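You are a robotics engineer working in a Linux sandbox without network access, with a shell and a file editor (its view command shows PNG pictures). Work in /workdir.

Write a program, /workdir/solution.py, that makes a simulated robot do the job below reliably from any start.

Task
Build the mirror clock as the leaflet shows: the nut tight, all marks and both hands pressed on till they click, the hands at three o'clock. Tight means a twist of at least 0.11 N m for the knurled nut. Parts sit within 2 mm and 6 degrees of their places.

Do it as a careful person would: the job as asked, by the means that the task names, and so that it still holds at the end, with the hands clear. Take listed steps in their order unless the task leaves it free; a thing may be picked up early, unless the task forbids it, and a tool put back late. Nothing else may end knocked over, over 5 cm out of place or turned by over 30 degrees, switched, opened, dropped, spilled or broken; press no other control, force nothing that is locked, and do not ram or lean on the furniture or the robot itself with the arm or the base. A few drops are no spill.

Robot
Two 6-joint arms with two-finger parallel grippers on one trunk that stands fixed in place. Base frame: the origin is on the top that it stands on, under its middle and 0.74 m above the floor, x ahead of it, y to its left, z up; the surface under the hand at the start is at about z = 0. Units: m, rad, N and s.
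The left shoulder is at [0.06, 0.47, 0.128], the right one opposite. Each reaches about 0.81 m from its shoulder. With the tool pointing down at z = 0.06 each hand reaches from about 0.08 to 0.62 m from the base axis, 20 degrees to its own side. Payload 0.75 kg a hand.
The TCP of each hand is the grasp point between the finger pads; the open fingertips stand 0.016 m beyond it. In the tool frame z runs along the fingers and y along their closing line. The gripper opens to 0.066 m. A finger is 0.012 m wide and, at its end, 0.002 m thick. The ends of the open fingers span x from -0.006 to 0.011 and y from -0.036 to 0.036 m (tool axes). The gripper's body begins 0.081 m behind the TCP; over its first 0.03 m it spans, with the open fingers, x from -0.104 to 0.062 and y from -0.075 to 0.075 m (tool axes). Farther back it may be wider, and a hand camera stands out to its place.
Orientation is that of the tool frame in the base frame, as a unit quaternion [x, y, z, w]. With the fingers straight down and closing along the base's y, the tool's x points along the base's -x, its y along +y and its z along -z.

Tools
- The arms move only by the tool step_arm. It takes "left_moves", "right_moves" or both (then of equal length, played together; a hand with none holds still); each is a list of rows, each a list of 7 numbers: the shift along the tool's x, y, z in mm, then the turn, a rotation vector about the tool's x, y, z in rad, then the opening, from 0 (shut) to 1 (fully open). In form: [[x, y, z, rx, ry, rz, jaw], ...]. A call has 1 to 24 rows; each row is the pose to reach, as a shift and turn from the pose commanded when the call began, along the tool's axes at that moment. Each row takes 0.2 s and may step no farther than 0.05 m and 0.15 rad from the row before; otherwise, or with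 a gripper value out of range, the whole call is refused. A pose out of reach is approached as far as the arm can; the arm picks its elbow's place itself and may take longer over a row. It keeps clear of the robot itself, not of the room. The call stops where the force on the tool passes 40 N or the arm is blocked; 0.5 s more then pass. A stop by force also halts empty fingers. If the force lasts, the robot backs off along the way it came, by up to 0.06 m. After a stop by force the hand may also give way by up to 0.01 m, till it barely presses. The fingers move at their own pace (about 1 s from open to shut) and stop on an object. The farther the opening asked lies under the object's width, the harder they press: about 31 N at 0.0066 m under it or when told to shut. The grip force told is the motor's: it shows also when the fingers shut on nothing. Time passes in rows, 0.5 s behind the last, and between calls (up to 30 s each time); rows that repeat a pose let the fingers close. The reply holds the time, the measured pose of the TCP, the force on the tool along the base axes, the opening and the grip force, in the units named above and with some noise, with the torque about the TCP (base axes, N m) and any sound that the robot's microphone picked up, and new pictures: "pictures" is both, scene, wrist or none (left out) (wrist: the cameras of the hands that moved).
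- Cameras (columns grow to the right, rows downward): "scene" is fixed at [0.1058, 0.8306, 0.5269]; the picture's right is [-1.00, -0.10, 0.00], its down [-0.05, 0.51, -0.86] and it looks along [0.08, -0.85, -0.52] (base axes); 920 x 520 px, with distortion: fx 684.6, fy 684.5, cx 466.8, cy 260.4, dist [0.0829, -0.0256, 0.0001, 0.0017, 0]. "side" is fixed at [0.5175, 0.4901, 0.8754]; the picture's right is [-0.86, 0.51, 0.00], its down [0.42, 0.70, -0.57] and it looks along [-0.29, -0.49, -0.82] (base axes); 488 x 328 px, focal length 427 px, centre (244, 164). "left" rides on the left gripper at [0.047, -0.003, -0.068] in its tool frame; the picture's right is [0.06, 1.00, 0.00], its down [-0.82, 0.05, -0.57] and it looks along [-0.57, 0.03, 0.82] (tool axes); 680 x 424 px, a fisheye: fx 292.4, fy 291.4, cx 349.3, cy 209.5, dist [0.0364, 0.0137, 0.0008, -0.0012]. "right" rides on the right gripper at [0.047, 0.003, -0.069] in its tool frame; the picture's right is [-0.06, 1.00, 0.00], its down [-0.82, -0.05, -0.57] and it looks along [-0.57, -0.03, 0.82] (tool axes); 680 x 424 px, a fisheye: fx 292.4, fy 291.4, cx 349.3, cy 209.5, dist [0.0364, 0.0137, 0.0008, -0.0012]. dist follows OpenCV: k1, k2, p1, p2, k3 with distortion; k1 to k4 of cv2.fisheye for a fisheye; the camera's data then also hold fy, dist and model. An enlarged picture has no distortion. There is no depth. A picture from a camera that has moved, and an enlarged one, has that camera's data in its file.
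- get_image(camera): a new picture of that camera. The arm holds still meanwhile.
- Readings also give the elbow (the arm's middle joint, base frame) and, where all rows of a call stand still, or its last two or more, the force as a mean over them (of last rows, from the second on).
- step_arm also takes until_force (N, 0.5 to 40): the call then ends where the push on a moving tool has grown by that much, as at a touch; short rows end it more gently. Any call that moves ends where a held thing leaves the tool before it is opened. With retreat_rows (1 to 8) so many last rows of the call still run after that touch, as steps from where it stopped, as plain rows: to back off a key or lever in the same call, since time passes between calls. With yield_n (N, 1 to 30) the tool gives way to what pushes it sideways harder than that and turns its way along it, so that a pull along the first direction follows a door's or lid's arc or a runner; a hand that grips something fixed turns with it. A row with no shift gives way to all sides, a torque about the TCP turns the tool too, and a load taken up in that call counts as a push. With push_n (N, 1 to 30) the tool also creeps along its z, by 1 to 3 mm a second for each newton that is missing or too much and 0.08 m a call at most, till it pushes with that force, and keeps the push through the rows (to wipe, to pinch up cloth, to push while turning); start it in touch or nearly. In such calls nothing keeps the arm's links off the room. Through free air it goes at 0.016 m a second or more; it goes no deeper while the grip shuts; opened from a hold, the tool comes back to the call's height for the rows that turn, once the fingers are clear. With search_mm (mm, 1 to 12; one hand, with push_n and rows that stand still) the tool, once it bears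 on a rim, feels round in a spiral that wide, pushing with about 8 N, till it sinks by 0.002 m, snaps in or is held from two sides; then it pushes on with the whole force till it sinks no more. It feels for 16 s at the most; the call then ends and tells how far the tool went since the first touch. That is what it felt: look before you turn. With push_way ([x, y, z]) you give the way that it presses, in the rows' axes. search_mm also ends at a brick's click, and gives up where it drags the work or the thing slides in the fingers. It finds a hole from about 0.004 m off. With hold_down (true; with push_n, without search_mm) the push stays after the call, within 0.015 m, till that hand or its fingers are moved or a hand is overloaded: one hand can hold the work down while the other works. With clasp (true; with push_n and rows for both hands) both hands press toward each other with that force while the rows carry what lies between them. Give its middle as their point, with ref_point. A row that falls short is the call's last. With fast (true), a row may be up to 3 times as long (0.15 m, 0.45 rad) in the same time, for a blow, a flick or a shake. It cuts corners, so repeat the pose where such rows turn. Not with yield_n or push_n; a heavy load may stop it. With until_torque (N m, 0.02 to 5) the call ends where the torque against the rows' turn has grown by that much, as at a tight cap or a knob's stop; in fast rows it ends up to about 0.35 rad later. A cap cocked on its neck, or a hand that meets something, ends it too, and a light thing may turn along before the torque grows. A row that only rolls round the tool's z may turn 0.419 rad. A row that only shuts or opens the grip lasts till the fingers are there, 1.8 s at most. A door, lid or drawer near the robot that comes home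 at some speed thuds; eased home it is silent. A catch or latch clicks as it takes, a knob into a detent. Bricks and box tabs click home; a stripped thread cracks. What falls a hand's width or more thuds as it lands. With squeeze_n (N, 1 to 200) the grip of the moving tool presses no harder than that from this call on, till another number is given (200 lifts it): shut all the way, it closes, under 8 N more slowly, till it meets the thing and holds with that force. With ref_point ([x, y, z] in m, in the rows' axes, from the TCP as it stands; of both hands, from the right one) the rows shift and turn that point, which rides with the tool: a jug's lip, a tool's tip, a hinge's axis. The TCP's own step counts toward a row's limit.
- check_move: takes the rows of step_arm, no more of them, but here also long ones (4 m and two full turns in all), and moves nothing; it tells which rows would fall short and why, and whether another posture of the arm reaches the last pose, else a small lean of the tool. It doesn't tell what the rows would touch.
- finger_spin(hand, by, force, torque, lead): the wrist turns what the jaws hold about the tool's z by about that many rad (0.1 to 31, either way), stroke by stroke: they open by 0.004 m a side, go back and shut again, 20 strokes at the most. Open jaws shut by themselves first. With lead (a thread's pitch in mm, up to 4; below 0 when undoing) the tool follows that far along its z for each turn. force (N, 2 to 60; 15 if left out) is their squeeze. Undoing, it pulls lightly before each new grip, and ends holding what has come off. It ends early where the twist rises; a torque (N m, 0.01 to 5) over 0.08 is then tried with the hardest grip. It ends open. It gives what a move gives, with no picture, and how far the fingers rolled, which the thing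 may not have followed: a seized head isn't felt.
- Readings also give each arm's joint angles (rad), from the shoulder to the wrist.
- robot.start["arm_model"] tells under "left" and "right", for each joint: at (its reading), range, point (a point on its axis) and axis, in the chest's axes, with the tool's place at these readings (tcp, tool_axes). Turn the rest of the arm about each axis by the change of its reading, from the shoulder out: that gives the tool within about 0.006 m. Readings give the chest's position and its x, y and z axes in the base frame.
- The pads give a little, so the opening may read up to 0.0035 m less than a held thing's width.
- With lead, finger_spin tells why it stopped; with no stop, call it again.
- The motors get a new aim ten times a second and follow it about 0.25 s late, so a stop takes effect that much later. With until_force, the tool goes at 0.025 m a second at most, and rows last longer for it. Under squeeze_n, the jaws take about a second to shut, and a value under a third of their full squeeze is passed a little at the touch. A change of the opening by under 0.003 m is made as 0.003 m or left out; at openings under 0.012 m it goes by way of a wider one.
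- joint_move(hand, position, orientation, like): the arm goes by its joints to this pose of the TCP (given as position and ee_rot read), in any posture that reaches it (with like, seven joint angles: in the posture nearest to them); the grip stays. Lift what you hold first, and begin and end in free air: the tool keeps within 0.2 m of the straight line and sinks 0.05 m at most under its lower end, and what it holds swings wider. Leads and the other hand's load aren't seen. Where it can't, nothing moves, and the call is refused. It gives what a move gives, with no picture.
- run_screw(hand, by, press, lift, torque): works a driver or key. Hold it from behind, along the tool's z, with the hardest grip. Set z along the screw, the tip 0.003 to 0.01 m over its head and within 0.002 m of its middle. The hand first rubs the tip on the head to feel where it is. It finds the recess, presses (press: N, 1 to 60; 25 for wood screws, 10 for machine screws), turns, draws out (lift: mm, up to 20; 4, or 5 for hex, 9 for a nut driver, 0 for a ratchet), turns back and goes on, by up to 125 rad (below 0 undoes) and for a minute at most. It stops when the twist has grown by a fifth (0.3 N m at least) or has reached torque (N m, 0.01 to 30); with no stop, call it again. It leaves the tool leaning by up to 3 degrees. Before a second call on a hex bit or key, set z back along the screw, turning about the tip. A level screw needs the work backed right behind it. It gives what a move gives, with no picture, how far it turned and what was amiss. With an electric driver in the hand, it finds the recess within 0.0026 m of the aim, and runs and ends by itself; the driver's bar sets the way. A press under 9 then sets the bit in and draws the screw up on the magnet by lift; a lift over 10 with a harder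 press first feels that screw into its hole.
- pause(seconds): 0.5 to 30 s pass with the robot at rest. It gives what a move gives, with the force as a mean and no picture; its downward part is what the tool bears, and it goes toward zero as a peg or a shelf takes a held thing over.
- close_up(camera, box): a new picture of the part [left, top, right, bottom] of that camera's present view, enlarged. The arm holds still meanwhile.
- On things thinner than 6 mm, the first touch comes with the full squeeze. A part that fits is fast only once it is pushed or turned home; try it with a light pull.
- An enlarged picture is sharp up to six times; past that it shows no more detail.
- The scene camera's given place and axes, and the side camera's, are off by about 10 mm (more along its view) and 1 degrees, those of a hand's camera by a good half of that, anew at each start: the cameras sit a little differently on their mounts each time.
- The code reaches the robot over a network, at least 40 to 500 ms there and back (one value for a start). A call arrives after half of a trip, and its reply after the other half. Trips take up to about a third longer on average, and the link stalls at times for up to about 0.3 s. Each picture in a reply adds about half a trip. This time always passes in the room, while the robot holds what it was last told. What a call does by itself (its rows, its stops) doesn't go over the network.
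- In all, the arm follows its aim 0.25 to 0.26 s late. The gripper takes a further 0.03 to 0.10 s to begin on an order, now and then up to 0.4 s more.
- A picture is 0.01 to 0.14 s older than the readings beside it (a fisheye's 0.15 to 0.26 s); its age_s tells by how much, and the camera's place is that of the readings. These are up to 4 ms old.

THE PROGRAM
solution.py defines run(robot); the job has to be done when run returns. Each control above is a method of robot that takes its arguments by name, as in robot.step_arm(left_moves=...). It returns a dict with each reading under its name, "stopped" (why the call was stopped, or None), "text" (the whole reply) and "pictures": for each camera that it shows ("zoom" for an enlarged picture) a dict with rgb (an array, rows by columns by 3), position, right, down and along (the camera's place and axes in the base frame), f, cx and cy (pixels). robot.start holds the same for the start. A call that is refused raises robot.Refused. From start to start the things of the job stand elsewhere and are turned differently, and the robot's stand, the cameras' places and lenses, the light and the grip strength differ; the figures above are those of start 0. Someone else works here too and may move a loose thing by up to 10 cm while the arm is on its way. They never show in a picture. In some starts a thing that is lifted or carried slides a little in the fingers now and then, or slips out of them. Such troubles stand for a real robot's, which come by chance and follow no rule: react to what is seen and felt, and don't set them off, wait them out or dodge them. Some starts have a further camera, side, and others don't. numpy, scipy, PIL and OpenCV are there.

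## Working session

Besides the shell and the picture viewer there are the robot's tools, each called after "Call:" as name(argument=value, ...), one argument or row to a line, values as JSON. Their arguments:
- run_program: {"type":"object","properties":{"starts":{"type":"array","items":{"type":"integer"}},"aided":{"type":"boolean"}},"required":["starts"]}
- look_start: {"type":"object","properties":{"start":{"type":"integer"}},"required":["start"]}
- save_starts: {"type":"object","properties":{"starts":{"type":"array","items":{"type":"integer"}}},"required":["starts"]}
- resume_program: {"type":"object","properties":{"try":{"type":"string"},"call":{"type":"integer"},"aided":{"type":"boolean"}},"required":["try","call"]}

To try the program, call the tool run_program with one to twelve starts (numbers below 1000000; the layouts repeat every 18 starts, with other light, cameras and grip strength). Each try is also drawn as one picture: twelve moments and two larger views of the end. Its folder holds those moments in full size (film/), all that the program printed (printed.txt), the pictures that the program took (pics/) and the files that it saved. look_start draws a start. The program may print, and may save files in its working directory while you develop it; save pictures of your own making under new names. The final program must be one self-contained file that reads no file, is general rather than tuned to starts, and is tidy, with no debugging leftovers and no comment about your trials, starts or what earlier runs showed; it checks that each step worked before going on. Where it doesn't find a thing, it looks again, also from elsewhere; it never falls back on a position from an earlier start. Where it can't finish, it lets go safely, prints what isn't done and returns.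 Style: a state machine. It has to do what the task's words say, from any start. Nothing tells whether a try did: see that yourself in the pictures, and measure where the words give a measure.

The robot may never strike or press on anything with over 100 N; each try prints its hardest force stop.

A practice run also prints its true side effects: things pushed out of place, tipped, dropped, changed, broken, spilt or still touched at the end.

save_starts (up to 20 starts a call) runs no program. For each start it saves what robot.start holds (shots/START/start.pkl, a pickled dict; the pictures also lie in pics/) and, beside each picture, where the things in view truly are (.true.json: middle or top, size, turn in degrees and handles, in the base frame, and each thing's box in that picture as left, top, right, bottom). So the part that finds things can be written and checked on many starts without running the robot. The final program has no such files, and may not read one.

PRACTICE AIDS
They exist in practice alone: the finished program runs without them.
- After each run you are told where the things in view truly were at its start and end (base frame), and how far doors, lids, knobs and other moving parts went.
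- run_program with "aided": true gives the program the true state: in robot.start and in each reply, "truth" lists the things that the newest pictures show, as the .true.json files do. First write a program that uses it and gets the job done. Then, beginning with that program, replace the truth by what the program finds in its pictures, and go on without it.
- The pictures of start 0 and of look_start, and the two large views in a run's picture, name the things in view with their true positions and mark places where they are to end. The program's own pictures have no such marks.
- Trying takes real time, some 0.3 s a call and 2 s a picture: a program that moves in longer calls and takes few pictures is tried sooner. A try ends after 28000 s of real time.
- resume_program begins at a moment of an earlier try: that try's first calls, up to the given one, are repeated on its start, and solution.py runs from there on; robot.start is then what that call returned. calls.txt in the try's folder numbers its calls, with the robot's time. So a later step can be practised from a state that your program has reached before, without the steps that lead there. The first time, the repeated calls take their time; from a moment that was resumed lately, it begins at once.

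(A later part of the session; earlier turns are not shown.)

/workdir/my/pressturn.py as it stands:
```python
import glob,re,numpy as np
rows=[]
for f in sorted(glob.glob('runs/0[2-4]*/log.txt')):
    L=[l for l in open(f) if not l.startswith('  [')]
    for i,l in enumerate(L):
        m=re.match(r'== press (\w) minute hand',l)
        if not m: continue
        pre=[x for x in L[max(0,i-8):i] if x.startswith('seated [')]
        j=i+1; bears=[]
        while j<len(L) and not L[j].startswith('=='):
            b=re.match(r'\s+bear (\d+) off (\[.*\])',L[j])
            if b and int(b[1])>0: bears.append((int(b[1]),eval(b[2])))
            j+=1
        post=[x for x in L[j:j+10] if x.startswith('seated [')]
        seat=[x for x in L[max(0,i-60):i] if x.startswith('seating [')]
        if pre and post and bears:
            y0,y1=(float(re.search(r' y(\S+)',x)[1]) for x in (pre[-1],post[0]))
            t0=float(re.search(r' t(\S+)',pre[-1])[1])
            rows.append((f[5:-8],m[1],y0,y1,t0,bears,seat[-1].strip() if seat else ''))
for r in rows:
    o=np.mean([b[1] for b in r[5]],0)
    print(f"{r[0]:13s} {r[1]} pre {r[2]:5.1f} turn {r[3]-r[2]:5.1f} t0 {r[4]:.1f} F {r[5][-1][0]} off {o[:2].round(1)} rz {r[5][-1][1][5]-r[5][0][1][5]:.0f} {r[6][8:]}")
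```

Call:
run_program(
  starts=[12,30,37,48,55,73,100,102,50,42],
)

```text
start 12: the program ran to its end; ended at 212 s after 154 calls; force stops 0; side effects: none; picture: runs/043_start12/film.png
truly, at the start (base frame, m): centre rosette middle [0.289, 0.242, 0.013], turned -156.0 degrees; yellow round mark middle [0.197, -0.231, 0.016], turned -20.0 degrees; green round mark middle [0.204, -0.302, 0.016], turned 37.0 degrees; red diamond mark middle [0.22, -0.182, 0.016], turned -39.0 degrees; green round mark middle [0.135, -0.162, 0.016], turned -161.0 degrees; yellow round mark middle [0.127, -0.332, 0.016], turned -167.0 degrees; red diamond mark middle [0.078, -0.273, 0.016], turned -139.0 degrees; yellow round mark middle [0.172, 0.162, 0.016], turned 29.0 degrees; green round mark middle [0.17, 0.22, 0.016], turned 46.0 degrees; red diamond mark middle [0.17, 0.28, 0.016], turned 63.0 degrees; green round mark middle [0.15, 0.329, 0.016], turned 48.0 degrees; yellow round mark middle [0.091, 0.235, 0.016], turned -153.0 degrees; red diamond mark middle [0.104, 0.169, 0.016], turned -18.0 degrees; knurled nut middle [0.245, -0.347, 0.013], turned -174.0 degrees; hour hand middle [0.292, 0.159, 0.013], turned 175.0 degrees; minute hand middle [0.294, -0.207, 0.015], turned 41.0 degrees
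truly, at the end (base frame, m): centre rosette middle [0.289, 0.242, 0.013], turned -156.0 degrees; yellow round mark middle [0.197, -0.231, 0.016], turned -20.0 degrees; green round mark middle [0.204, -0.302, 0.016], turned 37.0 degrees; red diamond mark middle [0.22, -0.182, 0.016], turned -39.0 degrees; green round mark middle [0.135, -0.162, 0.016], turned -161.0 degrees; yellow round mark middle [0.127, -0.332, 0.016], turned -167.0 degrees; red diamond mark middle [0.078, -0.273, 0.016], turned -139.0 degrees; yellow round mark middle [0.172, 0.162, 0.016], turned 29.0 degrees; green round mark middle [0.17, 0.22, 0.016], turned 46.0 degrees; red diamond mark middle [0.17, 0.28, 0.016], turned 63.0 degrees; green round mark middle [0.15, 0.329, 0.016], turned 48.0 degrees; yellow round mark middle [0.091, 0.235, 0.016], turned -153.0 degrees; red diamond mark middle [0.104, 0.169, 0.016], turned -18.0 degrees; knurled nut middle [0.245, -0.347, 0.012], turned -174.0 degrees; hour hand middle [0.292, 0.159, 0.013], turned 175.0 degrees; minute hand middle [0.243, -0.011, 0.073], turned -91.0 degrees
The clock is built.
t212 calls 154 pics 40

start 30: the program ran to its end; ended at 275 s after 152 calls; force stops 0; side effects: none; picture: runs/043_start30/film.png
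truly, at the start (base frame, m): centre rosette middle [0.289, 0.242, 0.013], turned -156.0 degrees; yellow round mark middle [0.197, -0.231, 0.016], turned -20.0 degrees; green round mark middle [0.204, -0.302, 0.016], turned 37.0 degrees; red diamond mark middle [0.22, -0.182, 0.016], turned -39.0 degrees; green round mark middle [0.135, -0.162, 0.016], turned -161.0 degrees; yellow round mark middle [0.127, -0.332, 0.016], turned -167.0 degrees; red diamond mark middle [0.078, -0.273, 0.016], turned -139.0 degrees; yellow round mark middle [0.172, 0.162, 0.016], turned 29.0 degrees; green round mark middle [0.17, 0.22, 0.016], turned 46.0 degrees; red diamond mark middle [0.17, 0.28, 0.016], turned 63.0 degrees; green round mark middle [0.15, 0.329, 0.016], turned 48.0 degrees; yellow round mark middle [0.091, 0.235, 0.016], turned -153.0 degrees; red diamond mark middle [0.104, 0.169, 0.016], turned -18.0 degrees; knurled nut middle [0.245, -0.347, 0.013], turned -174.0 degrees; hour hand middle [0.292, 0.159, 0.013], turned 175.0 degrees; minute hand middle [0.294, -0.207, 0.015], turned 41.0 degrees
truly, at the end (base frame, m): centre rosette middle [0.289, 0.242, 0.013], turned -156.0 degrees; yellow round mark middle [0.197, -0.231, 0.016], turned -20.0 degrees; green round mark middle [0.204, -0.302, 0.016], turned 37.0 degrees; red diamond mark middle [0.22, -0.182, 0.016], turned -39.0 degrees; green round mark middle [0.135, -0.162, 0.016], turned -161.0 degrees; yellow round mark middle [0.127, -0.332, 0.016], turned -167.0 degrees; red diamond mark middle [0.078, -0.273, 0.016], turned -139.0 degrees; yellow round mark middle [0.172, 0.162, 0.016], turned 29.0 degrees; green round mark middle [0.17, 0.22, 0.016], turned 46.0 degrees; red diamond mark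 middle [0.17, 0.28, 0.016], turned 63.0 degrees; green round mark middle [0.15, 0.329, 0.016], turned 48.0 degrees; yellow round mark middle [0.091, 0.235, 0.016], turned -153.0 degrees; red diamond mark middle [0.104, 0.169, 0.016], turned -18.0 degrees; knurled nut middle [0.245, -0.347, 0.013], turned -174.0 degrees; hour hand middle [0.292, 0.159, 0.013], turned 175.0 degrees; minute hand middle [0.242, -0.012, 0.073], turned -90.0 degrees
The clock is built.
t275 calls 152 pics 44

start 37: the program ran to its end; ended at 165 s after 106 calls; force stops 0; side effects: none; picture: runs/043_start37/film.png
truly, at the start (base frame, m): centre rosette middle [0.285, 0.342, 0.011], turned 59.0 degrees; yellow round mark middle [0.165, -0.214, 0.016], turned 111.0 degrees; green round mark middle [0.193, -0.264, 0.016], turned -115.0 degrees; red diamond mark middle [0.22, -0.182, 0.016], turned -39.0 degrees; green round mark middle [0.118, -0.18, 0.016], turned -22.0 degrees; yellow round mark middle [0.121, -0.271, 0.016], turned 161.0 degrees; red diamond mark middle [0.11, -0.225, 0.016], turned -14.0 degrees; yellow round mark middle [0.172, 0.162, 0.016], turned 29.0 degrees; green round mark middle [0.17, 0.22, 0.016], turned 46.0 degrees; red diamond mark middle [0.173, 0.297, 0.016], turned -23.0 degrees; green round mark middle [0.067, 0.326, 0.012], turned -46.0 degrees; yellow round mark middle [0.093, 0.249, 0.016], turned 129.0 degrees; red diamond mark middle [0.084, 0.155, 0.016], turned -171.0 degrees; knurled nut middle [0.229, -0.348, 0.013], turned 86.0 degrees; hour hand middle [0.293, 0.155, 0.013], turned -135.0 degrees; minute hand middle [0.308, -0.191, 0.015], turned -147.0 degrees
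truly, at the end (base frame, m): centre rosette middle [0.285, 0.342, 0.01], turned 59.0 degrees; yellow round mark middle [0.165, -0.214, 0.016], turned 111.0 degrees; green round mark middle [0.193, -0.264, 0.016], turned -115.0 degrees; red diamond mark middle [0.22, -0.182, 0.016], turned -39.0 degrees; green round mark middle [0.118, -0.18, 0.016], turned -22.0 degrees; yellow round mark middle [0.121, -0.271, 0.016], turned 161.0 degrees; red diamond mark middle [0.11, -0.225, 0.016], turned -14.0 degrees; yellow round mark middle [0.172, 0.162, 0.016], turned 29.0 degrees; green round mark middle [0.17, 0.22, 0.016], turned 46.0 degrees; red diamond mark middle [0.173, 0.297, 0.016], turned -23.0 degrees; green round mark middle [0.067, 0.326, 0.012], turned -46.0 degrees; yellow round mark middle [0.093, 0.249, 0.016], turned 129.0 degrees; red diamond mark middle [0.084, 0.155, 0.016], turned -171.0 degrees; knurled nut middle [0.229, -0.348, 0.013], turned 86.0 degrees; hour hand middle [0.293, 0.155, 0.013], turned -135.0 degrees; minute hand middle [0.244, -0.011, 0.073], turned -92.0 degrees
The clock is built.
t165 calls 106 pics 30

start 48: the program ran to its end; ended at 162 s after 107 calls; force stops 0; side effects: none; picture: runs/043_start48/film.png
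truly, at the start (base frame, m): centre rosette middle [0.289, 0.242, 0.013], turned -156.0 degrees; yellow round mark middle [0.197, -0.231, 0.016], turned -20.0 degrees; green round mark middle [0.204, -0.302, 0.016], turned 37.0 degrees; red diamond mark middle [0.22, -0.182, 0.016], turned -39.0 degrees; green round mark middle [0.135, -0.162, 0.016], turned -161.0 degrees; yellow round mark middle [0.127, -0.332, 0.016], turned -167.0 degrees; red diamond mark middle [0.078, -0.273, 0.016], turned -139.0 degrees; yellow round mark middle [0.172, 0.162, 0.016], turned 29.0 degrees; green round mark middle [0.17, 0.22, 0.016], turned 46.0 degrees; red diamond mark middle [0.17, 0.28, 0.016], turned 63.0 degrees; green round mark middle [0.15, 0.329, 0.016], turned 48.0 degrees; yellow round mark middle [0.091, 0.235, 0.016], turned -153.0 degrees; red diamond mark middle [0.104, 0.169, 0.016], turned -18.0 degrees; knurled nut middle [0.245, -0.347, 0.013], turned -174.0 degrees; hour hand middle [0.292, 0.159, 0.013], turned 175.0 degrees; minute hand middle [0.294, -0.207, 0.015], turned 41.0 degrees
truly, at the end (base frame, m): centre rosette middle [0.289, 0.242, 0.013], turned -156.0 degrees; yellow round mark middle [0.197, -0.231, 0.016], turned -20.0 degrees; green round mark middle [0.204, -0.302, 0.016], turned 37.0 degrees; red diamond mark middle [0.22, -0.182, 0.016], turned -39.0 degrees; green round mark middle [0.135, -0.162, 0.016], turned -161.0 degrees; yellow round mark middle [0.127, -0.332, 0.016], turned -167.0 degrees; red diamond mark middle [0.078, -0.273, 0.016], turned -139.0 degrees; yellow round mark middle [0.172, 0.162, 0.016], turned 29.0 degrees; green round mark middle [0.17, 0.22, 0.016], turned 46.0 degrees; red diamond mark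 middle [0.17, 0.28, 0.016], turned 63.0 degrees; green round mark middle [0.15, 0.329, 0.016], turned 48.0 degrees; yellow round mark middle [0.091, 0.235, 0.016], turned -153.0 degrees; red diamond mark middle [0.104, 0.169, 0.016], turned -18.0 degrees; knurled nut middle [0.245, -0.347, 0.012], turned -174.0 degrees; hour hand middle [0.292, 0.159, 0.013], turned 175.0 degrees; minute hand middle [0.243, -0.012, 0.073], turned -91.0 degrees
The clock is built.
t162 calls 107 pics 30

start 55: the program ran to its end; ended at 191 s after 107 calls; force stops 0; side effects: none; picture: runs/043_start55/film.png
truly, at the start (base frame, m): centre rosette middle [0.285, 0.342, 0.011], turned 59.0 degrees; yellow round mark middle [0.165, -0.214, 0.016], turned 111.0 degrees; green round mark middle [0.193, -0.264, 0.016], turned -115.0 degrees; red diamond mark middle [0.22, -0.182, 0.016], turned -39.0 degrees; green round mark middle [0.118, -0.18, 0.016], turned -22.0 degrees; yellow round mark middle [0.121, -0.271, 0.016], turned 161.0 degrees; red diamond mark middle [0.11, -0.225, 0.016], turned -14.0 degrees; yellow round mark middle [0.172, 0.162, 0.016], turned 29.0 degrees; green round mark middle [0.17, 0.22, 0.016], turned 46.0 degrees; red diamond mark middle [0.173, 0.297, 0.016], turned -23.0 degrees; green round mark middle [0.067, 0.326, 0.012], turned -46.0 degrees; yellow round mark middle [0.093, 0.249, 0.016], turned 128.0 degrees; red diamond mark middle [0.084, 0.155, 0.016], turned -171.0 degrees; knurled nut middle [0.229, -0.348, 0.013], turned 86.0 degrees; hour hand middle [0.293, 0.155, 0.013], turned -135.0 degrees; minute hand middle [0.308, -0.191, 0.015], turned -147.0 degrees
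truly, at the end (base frame, m): centre rosette middle [0.285, 0.342, 0.01], turned 59.0 degrees; yellow round mark middle [0.165, -0.214, 0.016], turned 111.0 degrees; green round mark middle [0.193, -0.264, 0.016], turned -115.0 degrees; red diamond mark middle [0.22, -0.182, 0.016], turned -39.0 degrees; green round mark middle [0.118, -0.18, 0.016], turned -22.0 degrees; yellow round mark middle [0.121, -0.271, 0.016], turned 161.0 degrees; red diamond mark middle [0.11, -0.225, 0.016], turned -14.0 degrees; yellow round mark middle [0.172, 0.162, 0.016], turned 29.0 degrees; green round mark middle [0.17, 0.22, 0.016], turned 46.0 degrees; red diamond mark middle [0.173, 0.297, 0.016], turned -23.0 degrees; green round mark middle [0.067, 0.326, 0.012], turned -46.0 degrees; yellow round mark middle [0.093, 0.249, 0.016], turned 128.0 degrees; red diamond mark middle [0.084, 0.155, 0.016], turned -171.0 degrees; knurled nut middle [0.229, -0.348, 0.012], turned 86.0 degrees; hour hand middle [0.293, 0.155, 0.013], turned -135.0 degrees; minute hand middle [0.244, -0.009, 0.073], turned -88.0 degrees
The clock is built.
t191 calls 107 pics 30

start 73: the program ran to its end; ended at 199 s after 112 calls; force stops 0; side effects: none; picture: runs/043_start73/film.png
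truly, at the start (base frame, m): centre rosette middle [0.285, 0.342, 0.011], turned 59.0 degrees; yellow round mark middle [0.165, -0.214, 0.016], turned 111.0 degrees; green round mark middle [0.193, -0.264, 0.016], turned -115.0 degrees; red diamond mark middle [0.22, -0.182, 0.016], turned -39.0 degrees; green round mark middle [0.118, -0.18, 0.016], turned -22.0 degrees; yellow round mark middle [0.121, -0.271, 0.016], turned 161.0 degrees; red diamond mark middle [0.11, -0.225, 0.016], turned -14.0 degrees; yellow round mark middle [0.172, 0.162, 0.016], turned 29.0 degrees; green round mark middle [0.17, 0.22, 0.016], turned 46.0 degrees; red diamond mark middle [0.173, 0.297, 0.016], turned -23.0 degrees; green round mark middle [0.067, 0.326, 0.012], turned -46.0 degrees; yellow round mark middle [0.093, 0.249, 0.016], turned 129.0 degrees; red diamond mark middle [0.084, 0.155, 0.016], turned -171.0 degrees; knurled nut middle [0.229, -0.348, 0.013], turned 86.0 degrees; hour hand middle [0.293, 0.155, 0.013], turned -135.0 degrees; minute hand middle [0.308, -0.191, 0.015], turned -147.0 degrees
truly, at the end (base frame, m): centre rosette middle [0.285, 0.342, 0.01], turned 59.0 degrees; yellow round mark middle [0.165, -0.214, 0.016], turned 111.0 degrees; green round mark middle [0.193, -0.264, 0.016], turned -115.0 degrees; red diamond mark middle [0.22, -0.182, 0.016], turned -39.0 degrees; green round mark middle [0.118, -0.18, 0.016], turned -22.0 degrees; yellow round mark middle [0.121, -0.271, 0.016], turned 161.0 degrees; red diamond mark middle [0.11, -0.225, 0.016], turned -14.0 degrees; yellow round mark middle [0.172, 0.162, 0.016], turned 29.0 degrees; green round mark middle [0.17, 0.22, 0.016], turned 46.0 degrees; red diamond mark middle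 [0.173, 0.297, 0.016], turned -23.0 degrees; green round mark middle [0.067, 0.326, 0.012], turned -46.0 degrees; yellow round mark middle [0.093, 0.249, 0.016], turned 129.0 degrees; red diamond mark middle [0.084, 0.155, 0.016], turned -171.0 degrees; knurled nut middle [0.229, -0.348, 0.013], turned 86.0 degrees; hour hand middle [0.293, 0.155, 0.013], turned -135.0 degrees; minute hand middle [0.244, -0.01, 0.073], turned -89.0 degrees
The clock is built.
t199 calls 112 pics 31

start 100: the program ran to its end; ended at 162 s after 106 calls; force stops 0; side effects: none; picture: runs/043_start100/film.png
truly, at the start (base frame, m): centre rosette middle [0.311, 0.328, 0.013], turned 13.0 degrees; yellow round mark middle [0.222, -0.242, 0.016], turned -73.0 degrees; green round mark middle [0.218, -0.342, 0.016], turned 86.0 degrees; red diamond mark middle [0.28, -0.212, 0.016], turned -90.0 degrees; green round mark middle [0.156, -0.185, 0.016], turned 61.0 degrees; yellow round mark middle [0.126, -0.317, 0.016], turned -103.0 degrees; red diamond mark middle [0.165, -0.24, 0.016], turned 12.0 degrees; yellow round mark middle [0.222, 0.162, 0.016], turned 29.0 degrees; green round mark middle [0.22, 0.22, 0.016], turned 46.0 degrees; red diamond mark middle [0.189, 0.289, 0.016], turned 65.0 degrees; green round mark middle [0.136, 0.291, 0.016], turned -76.0 degrees; yellow round mark middle [0.021, 0.196, 0.008], turned 86.0 degrees; red diamond mark middle [0.064, 0.115, 0.008], turned -113.0 degrees; knurled nut middle [0.285, -0.28, 0.013], turned -90.0 degrees; hour hand middle [0.261, 0.162, 0.013], turned 87.0 degrees; minute hand middle [0.381, -0.241, 0.015], turned -168.0 degrees
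truly, at the end (base frame, m): centre rosette middle [0.311, 0.328, 0.013], turned 13.0 degrees; yellow round mark middle [0.222, -0.242, 0.016], turned -73.0 degrees; green round mark middle [0.218, -0.342, 0.016], turned 86.0 degrees; red diamond mark middle [0.28, -0.212, 0.016], turned -90.0 degrees; green round mark middle [0.156, -0.185, 0.016], turned 61.0 degrees; yellow round mark middle [0.126, -0.317, 0.016], turned -103.0 degrees; red diamond mark middle [0.165, -0.24, 0.016], turned 12.0 degrees; yellow round mark middle [0.222, 0.162, 0.016], turned 29.0 degrees; green round mark middle [0.22, 0.22, 0.016], turned 46.0 degrees; red diamond mark middle [0.189, 0.289, 0.016], turned 65.0 degrees; green round mark middle [0.136, 0.291, 0.016], turned -76.0 degrees; yellow round mark middle [0.021, 0.196, 0.008], turned 86.0 degrees; red diamond mark middle [0.064, 0.115, 0.008], turned -113.0 degrees; knurled nut middle [0.285, -0.28, 0.013], turned -90.0 degrees; hour hand middle [0.261, 0.162, 0.013], turned 87.0 degrees; minute hand middle [0.293, -0.013, 0.073], turned -91.0 degrees
The clock is built.
t162 calls 106 pics 30

start 102: the program ran to its end; ended at 169 s after 107 calls; force stops 0; side effects: none; picture: runs/043_start102/film.png
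truly, at the start (base frame, m): centre rosette middle [0.289, 0.242, 0.013], turned -156.0 degrees; yellow round mark middle [0.197, -0.231, 0.016], turned -20.0 degrees; green round mark middle [0.204, -0.302, 0.016], turned 37.0 degrees; red diamond mark middle [0.22, -0.182, 0.016], turned -39.0 degrees; green round mark middle [0.135, -0.162, 0.016], turned -161.0 degrees; yellow round mark middle [0.127, -0.332, 0.016], turned -167.0 degrees; red diamond mark middle [0.078, -0.273, 0.016], turned -139.0 degrees; yellow round mark middle [0.172, 0.162, 0.016], turned 29.0 degrees; green round mark middle [0.17, 0.22, 0.016], turned 46.0 degrees; red diamond mark middle [0.17, 0.28, 0.016], turned 63.0 degrees; green round mark middle [0.15, 0.329, 0.016], turned 48.0 degrees; yellow round mark middle [0.091, 0.235, 0.016], turned -153.0 degrees; red diamond mark middle [0.104, 0.169, 0.016], turned -18.0 degrees; knurled nut middle [0.245, -0.347, 0.013], turned -174.0 degrees; hour hand middle [0.292, 0.159, 0.013], turned 175.0 degrees; minute hand middle [0.294, -0.207, 0.015], turned 41.0 degrees
truly, at the end (base frame, m): centre rosette middle [0.289, 0.242, 0.013], turned -156.0 degrees; yellow round mark middle [0.197, -0.231, 0.016], turned -20.0 degrees; green round mark middle [0.204, -0.302, 0.016], turned 37.0 degrees; red diamond mark middle [0.22, -0.182, 0.016], turned -39.0 degrees; green round mark middle [0.135, -0.162, 0.016], turned -161.0 degrees; yellow round mark middle [0.127, -0.332, 0.016], turned -167.0 degrees; red diamond mark middle [0.078, -0.273, 0.016], turned -139.0 degrees; yellow round mark middle [0.172, 0.162, 0.016], turned 29.0 degrees; green round mark middle [0.17, 0.22, 0.016], turned 46.0 degrees; red diamond mark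 middle [0.17, 0.28, 0.016], turned 63.0 degrees; green round mark middle [0.15, 0.329, 0.016], turned 48.0 degrees; yellow round mark middle [0.091, 0.235, 0.016], turned -153.0 degrees; red diamond mark middle [0.104, 0.169, 0.016], turned -18.0 degrees; knurled nut middle [0.245, -0.347, 0.013], turned -174.0 degrees; hour hand middle [0.292, 0.159, 0.013], turned 175.0 degrees; minute hand middle [0.244, -0.011, 0.073], turned -91.0 degrees
The clock is built.
t169 calls 107 pics 30

start 50: the program ran to its end; ended at 192 s after 112 calls; force stops 1, the hardest at 40 N; side effects: none; picture: runs/043_start50/film.png
truly, at the start (base frame, m): centre rosette middle [0.437, 0.287, 0.013], turned -27.0 degrees; yellow round mark middle [0.272, -0.192, 0.016], turned -73.0 degrees; green round mark middle [0.269, -0.279, 0.016], turned 116.0 degrees; red diamond mark middle [0.32, -0.132, 0.016], turned -39.0 degrees; green round mark middle [0.224, -0.118, 0.016], turned -105.0 degrees; yellow round mark middle [0.162, -0.266, 0.011], turned 90.0 degrees; red diamond mark middle [0.215, -0.19, 0.016], turned 12.0 degrees; yellow round mark middle [0.254, 0.227, 0.016], turned 161.0 degrees; green round mark middle [0.27, 0.27, 0.016], turned 46.0 degrees; red diamond mark middle [0.274, 0.379, 0.016], turned -125.0 degrees; green round mark middle [0.203, 0.444, 0.008], turned 9.0 degrees; yellow round mark middle [0.136, 0.219, 0.008], turned 27.0 degrees; red diamond mark middle [0.203, 0.199, 0.016], turned -100.0 degrees; knurled nut middle [0.355, -0.271, 0.013], turned 104.0 degrees; hour hand middle [0.358, 0.241, 0.013], turned 70.0 degrees; minute hand middle [0.422, -0.137, 0.015], turned 48.0 degrees
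truly, at the end (base frame, m): centre rosette middle [0.437, 0.287, 0.013], turned -27.0 degrees; yellow round mark middle [0.272, -0.192, 0.016], turned -73.0 degrees; green round mark middle [0.269, -0.279, 0.016], turned 116.0 degrees; red diamond mark middle [0.32, -0.132, 0.016], turned -39.0 degrees; green round mark middle [0.224, -0.118, 0.016], turned -105.0 degrees; yellow round mark middle [0.162, -0.266, 0.011], turned 90.0 degrees; red diamond mark middle [0.215, -0.19, 0.016], turned 12.0 degrees; yellow round mark middle [0.254, 0.227, 0.016], turned 161.0 degrees; green round mark middle [0.27, 0.27, 0.016], turned 46.0 degrees; red diamond mark middle [0.274, 0.379, 0.016], turned -125.0 degrees; green round mark middle [0.203, 0.444, 0.008], turned 9.0 degrees; yellow round mark middle [0.136, 0.219, 0.008], turned 27.0 degrees; red diamond mark middle [0.203, 0.199, 0.016], turned -100.0 degrees; knurled nut middle [0.355, -0.271, 0.012], turned 104.0 degrees; hour hand middle [0.358, 0.241, 0.013], turned 70.0 degrees; minute hand middle [0.343, 0.039, 0.073], turned -90.0 degrees
The clock is built.
t192 calls 112 pics 30

start 42: the program ran to its end; ended at 175 s after 111 calls; force stops 0; side effects: none; picture: runs/043_start42/film.png
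truly, at the start (base frame, m): centre rosette middle [0.368, 0.317, 0.005], turned -2.0 degrees; yellow round mark middle [0.272, -0.292, 0.016], turned -73.0 degrees; green round mark middle [0.29, -0.343, 0.016], turned 90.0 degrees; red diamond mark middle [0.335, -0.262, 0.016], turned -25.0 degrees; green round mark middle [0.193, -0.239, 0.016], turned 61.0 degrees; yellow round mark middle [0.203, -0.372, 0.016], turned 21.0 degrees; red diamond mark middle [0.199, -0.314, 0.016], turned 66.0 degrees; yellow round mark middle [0.272, 0.112, 0.016], turned 29.0 degrees; green round mark middle [0.27, 0.17, 0.016], turned 46.0 degrees; red diamond mark middle [0.27, 0.23, 0.016], turned 63.0 degrees; green round mark middle [0.186, 0.342, 0.008], turned 118.0 degrees; yellow round mark middle [0.041, 0.123, 0.008], turned 36.0 degrees; red diamond mark middle [0.204, 0.149, 0.016], turned 91.0 degrees; knurled nut middle [0.335, -0.33, 0.013], turned -90.0 degrees; hour hand middle [0.378, 0.136, 0.013], turned 6.0 degrees; minute hand middle [0.41, -0.257, 0.015], turned 126.0 degrees
truly, at the end (base frame, m): centre rosette middle [0.368, 0.317, 0.005], turned -2.0 degrees; yellow round mark middle [0.272, -0.292, 0.016], turned -73.0 degrees; green round mark middle [0.29, -0.343, 0.016], turned 90.0 degrees; red diamond mark middle [0.335, -0.262, 0.016], turned -25.0 degrees; green round mark middle [0.193, -0.239, 0.016], turned 61.0 degrees; yellow round mark middle [0.203, -0.372, 0.016], turned 21.0 degrees; red diamond mark middle [0.199, -0.314, 0.016], turned 66.0 degrees; yellow round mark middle [0.272, 0.112, 0.016], turned 29.0 degrees; green round mark middle [0.27, 0.17, 0.016], turned 46.0 degrees; red diamond mark middle [0.27, 0.23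, 0.016], turned 63.0 degrees; green round mark middle [0.186, 0.342, 0.008], turned 118.0 degrees; yellow round mark middle [0.041, 0.123, 0.008], turned 36.0 degrees; red diamond mark middle [0.204, 0.149, 0.016], turned 91.0 degrees; knurled nut middle [0.335, -0.33, 0.013], turned -90.0 degrees; hour hand middle [0.378, 0.136, 0.013], turned 6.0 degrees; minute hand middle [0.344, -0.061, 0.073], turned -91.0 degrees
The clock is built.
t175 calls 111 pics 30
```

```bash
cd /workdir; python3 my/pressturn.py | grep ^043; grep -v '^  \[' runs/043_start50/log.txt | tail -28 | cut -c1-200; for s in 12 30; do grep -E '^(==|!!|seated)' runs/043_start$s/log.txt | cut -c1-120; done
```

```text
043_start100  r pre  -2.1 turn   1.6 t0 1.9 F 9 off [-0.9 -1.6] rz -2 [255.1, -10.5, 74.6] t1.0 y-0.8
043_start102  r pre  -3.2 turn   2.1 t0 1.8 F 14 off [-0.2 -1.6] rz 2 [207.1, -9.8, 72.3] t1.5 y-0.2
043_start12   r pre  -2.3 turn   2.0 t0 1.9 F 14 off [-2.1 -1.8] rz 4 [208.4, -10.6, 73.4] t5.4 y-5.1
043_start30   r pre  -1.5 turn   2.0 t0 2.8 F 18 off [-0.4 -2.4] rz 6 [205.3, -12.7, 71.2] t5.7 y-2.5
043_start37   r pre  -2.5 turn   1.2 t0 1.9 F 14 off [-0.4 -1.7] rz 0 [215.8, -12.5, 72.1] t0.8 y-1.6
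043_start42   r pre  -3.1 turn   2.2 t0 1.8 F 28 off [0.6 0.3] rz -3 [311.3, -57.1, 74.4] t8.4 y179.6
043_start48   r pre  -2.9 turn   2.1 t0 1.7 F 9 off [-0.8 -2. ] rz 0 [207.4, -11.3, 73.0] t1.4 y0.4
043_start50   r pre  -1.4 turn   1.4 t0 2.4 F 9 off [-0.2  0. ] rz 4 [312.3, 38.9, 73.9] t5.0 y0.8
043_start55   r pre  -1.2 turn   3.5 t0 1.9 F 18 off [-1.2 -2.3] rz 2 [211.6, -12.1, 72.0] t0.9 y0.3
043_start73   r pre  -2.2 turn   3.4 t0 1.9 F 18 off [-1.  -2.2] rz 0 [211.3, -11.5, 71.6] t0.5 y0.9
   bear 1 off [0.4, 0.0, 2.8, 0.6, 3.8, 0.0]
dial [313.4, 38.0, 36.4] t0.2 y-0.2
measure minute hand s0.84 [313.7, 37.8, 67.6] t0.4 y0.1 guess-off [-0.2, -0.0, 0.5, -0.7, 1.0, -0.3]
held [0.7, 0.2, -5.5] t4.9 y-1.0
   bear 2 off [0.2, 0.8, -0.4, 2.5, 1.1, 11.8]
   bear 3 off [-0.1, 0.4, -0.4, 0.7, 1.2, 7.7]
   bear 0 off [-0.0, 0.4, 0.4, 2.0, 2.0, 0.1]
== check r minute hand t158 call92 w422
dial [313.0, 37.9, 36.3] t0.1 y-0.1
measure minute hand s0.77 [312.5, 38.1, 69.1] t2.5 y-1.6 guess-off [-0.5, 0.3, 1.4, 5.7, 42.3, -24.9]
seated [-0.5, 0.3, 1.4] t2.4 y-1.4

== press r minute hand t161 call96 w437
   settled off [0.3, -0.1, -1.4, -5.2, -10.9, -1.5]
   bear 4 off [0.0, -0.1, 0.6, -0.8, -0.9, -5.7]
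   bear 9 off [-0.4, 0.1, 0.1, 3.2, 9.0, -1.6]
!! press Trouble('the right arm was stopped (stopped in row 3 (right hand): the force on the tool passed its limit at 40 N (the readings are from after the stop); the commanded pose is now the measure
minute hand, press: the right arm was stopped (stopped in row 3 (right hand): the force on the tool passed its limit at 40 N (the readings are from after the stop); the commanded pose is now the measu
== recover r minute hand t177 call104 w474
== check r minute hand t181 call107 w483
dial [313.0, 38.0, 35.9] t0.0 y-0.1
measure minute hand s0.92 [312.7, 38.1, 67.1] t0.1 y-0.2 guess-off [-0.3, 0.2, -0.3, -0.1, 0.6, -0.3]
seated [-0.3, 0.2, -0.3] t0.0 y-0.0

== choose r minute hand t184 call111 w493
== finish r minute hand t184 call111 w493
The clock is built.
t192 calls 112 pics 30
== calibrate l  t0 call0 w0
== survey l  t51 call32 w125
== choose r  t89 call57 w217
== look r minute hand t89 call57 w217 at [292.4, -208.5, 14.0]
== pick r minute hand t93 call61 w229
== carry r minute hand t107 call71 w263
== insert r minute hand t113 call76 w291
== check r minute hand t145 call98 w438
seated [-0.4, 0.2, 1.6] t2.1 y2.7
== pick r minute hand t148 call102 w453
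== carry r minute hand t162 call112 w482
== insert r minute hand t165 call120 w504
== check r minute hand t183 call135 w563
seated [-0.4, 0.1, 1.8] t1.9 y-2.3
== press r minute hand t186 call139 w579
== check r minute hand t202 call149 w624
seated [-0.5, 0.2, -0.5] t1.1 y-0.3
== choose r minute hand t206 call153 w637
== finish r minute hand t206 call153 w637
== calibrate l  t0 call0 w0
== survey l  t61 call32 w146
== choose r  t106 call57 w247
== look r minute hand t106 call57 w247 at [291.5, -207.8, 14.0]
== pick r minute hand t112 call61 w261
== carry r minute hand t128 call70 w295
== insert r minute hand t135 call75 w333
== check r minute hand t157 call87 w432
seated None
seated None
seated None
seated [0.1, 0.1, 1.5] t1.8 y-34.6
== pick r minute hand t196 call105 w532
== carry r minute hand t213 call114 w568
== insert r minute hand t215 call118 w588
== check r minute hand t240 call133 w671
seated [-0.5, -0.0, 2.0] t2.8 y-1.5
== press r minute hand t244 call137 w685
== check r minute hand t263 call147 w730
seated [-0.4, -0.2, 0.4] t0.7 y0.5
== choose r minute hand t267 call151 w745
== finish r minute hand t267 call151 w745
```

```bash
cd /workdir; cat src/[a-y]_*.py > solution.py; cp solution.py my/final_044.py; python3 -m py_compile solution.py; diff my/final_042.py solution.py; awk 'length>132{print FILENAME": "FNR": "length}' solution.py; for s in 108 110 116 117 150 155 109 120 111 122 124 130; do ls -d runs/*_start$s 2>/dev/null; echo -n "$s:$((s%18)) "; done
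```

```text
1431a1432
> DRAG = np.radians(1.5)  # fingertips that press the minute hand's dome turn it about that far away from their arm
1959a1961,1964
>     def lead(self):
>         """The turn by which the part is set off from its seat, to come out true when it is pressed home."""
>         return pose(rot_z(DRAG * self.arm.sign * (self.seat.kind is MINUTE_HAND)))
> 
1963c1968
<         place = self.dial @ self.seat.place
---
>         place = self.dial @ self.seat.place @ self.lead()
2128c2133
<         straight = kind.is_mark or seat.skew(part) < (ASKEW if kind.is_hand else 0.7 * ALLOWED)
---
>         straight = kind.is_mark or seat.skew(inv(self.lead()) @ part) < (ASKEW if kind.is_hand else 0.7 * ALLOWED)
108:0 110:2 116:8 117:9 150:6 155:11 109:1 120:12 111:3 122:14 124:16 130:4 
```

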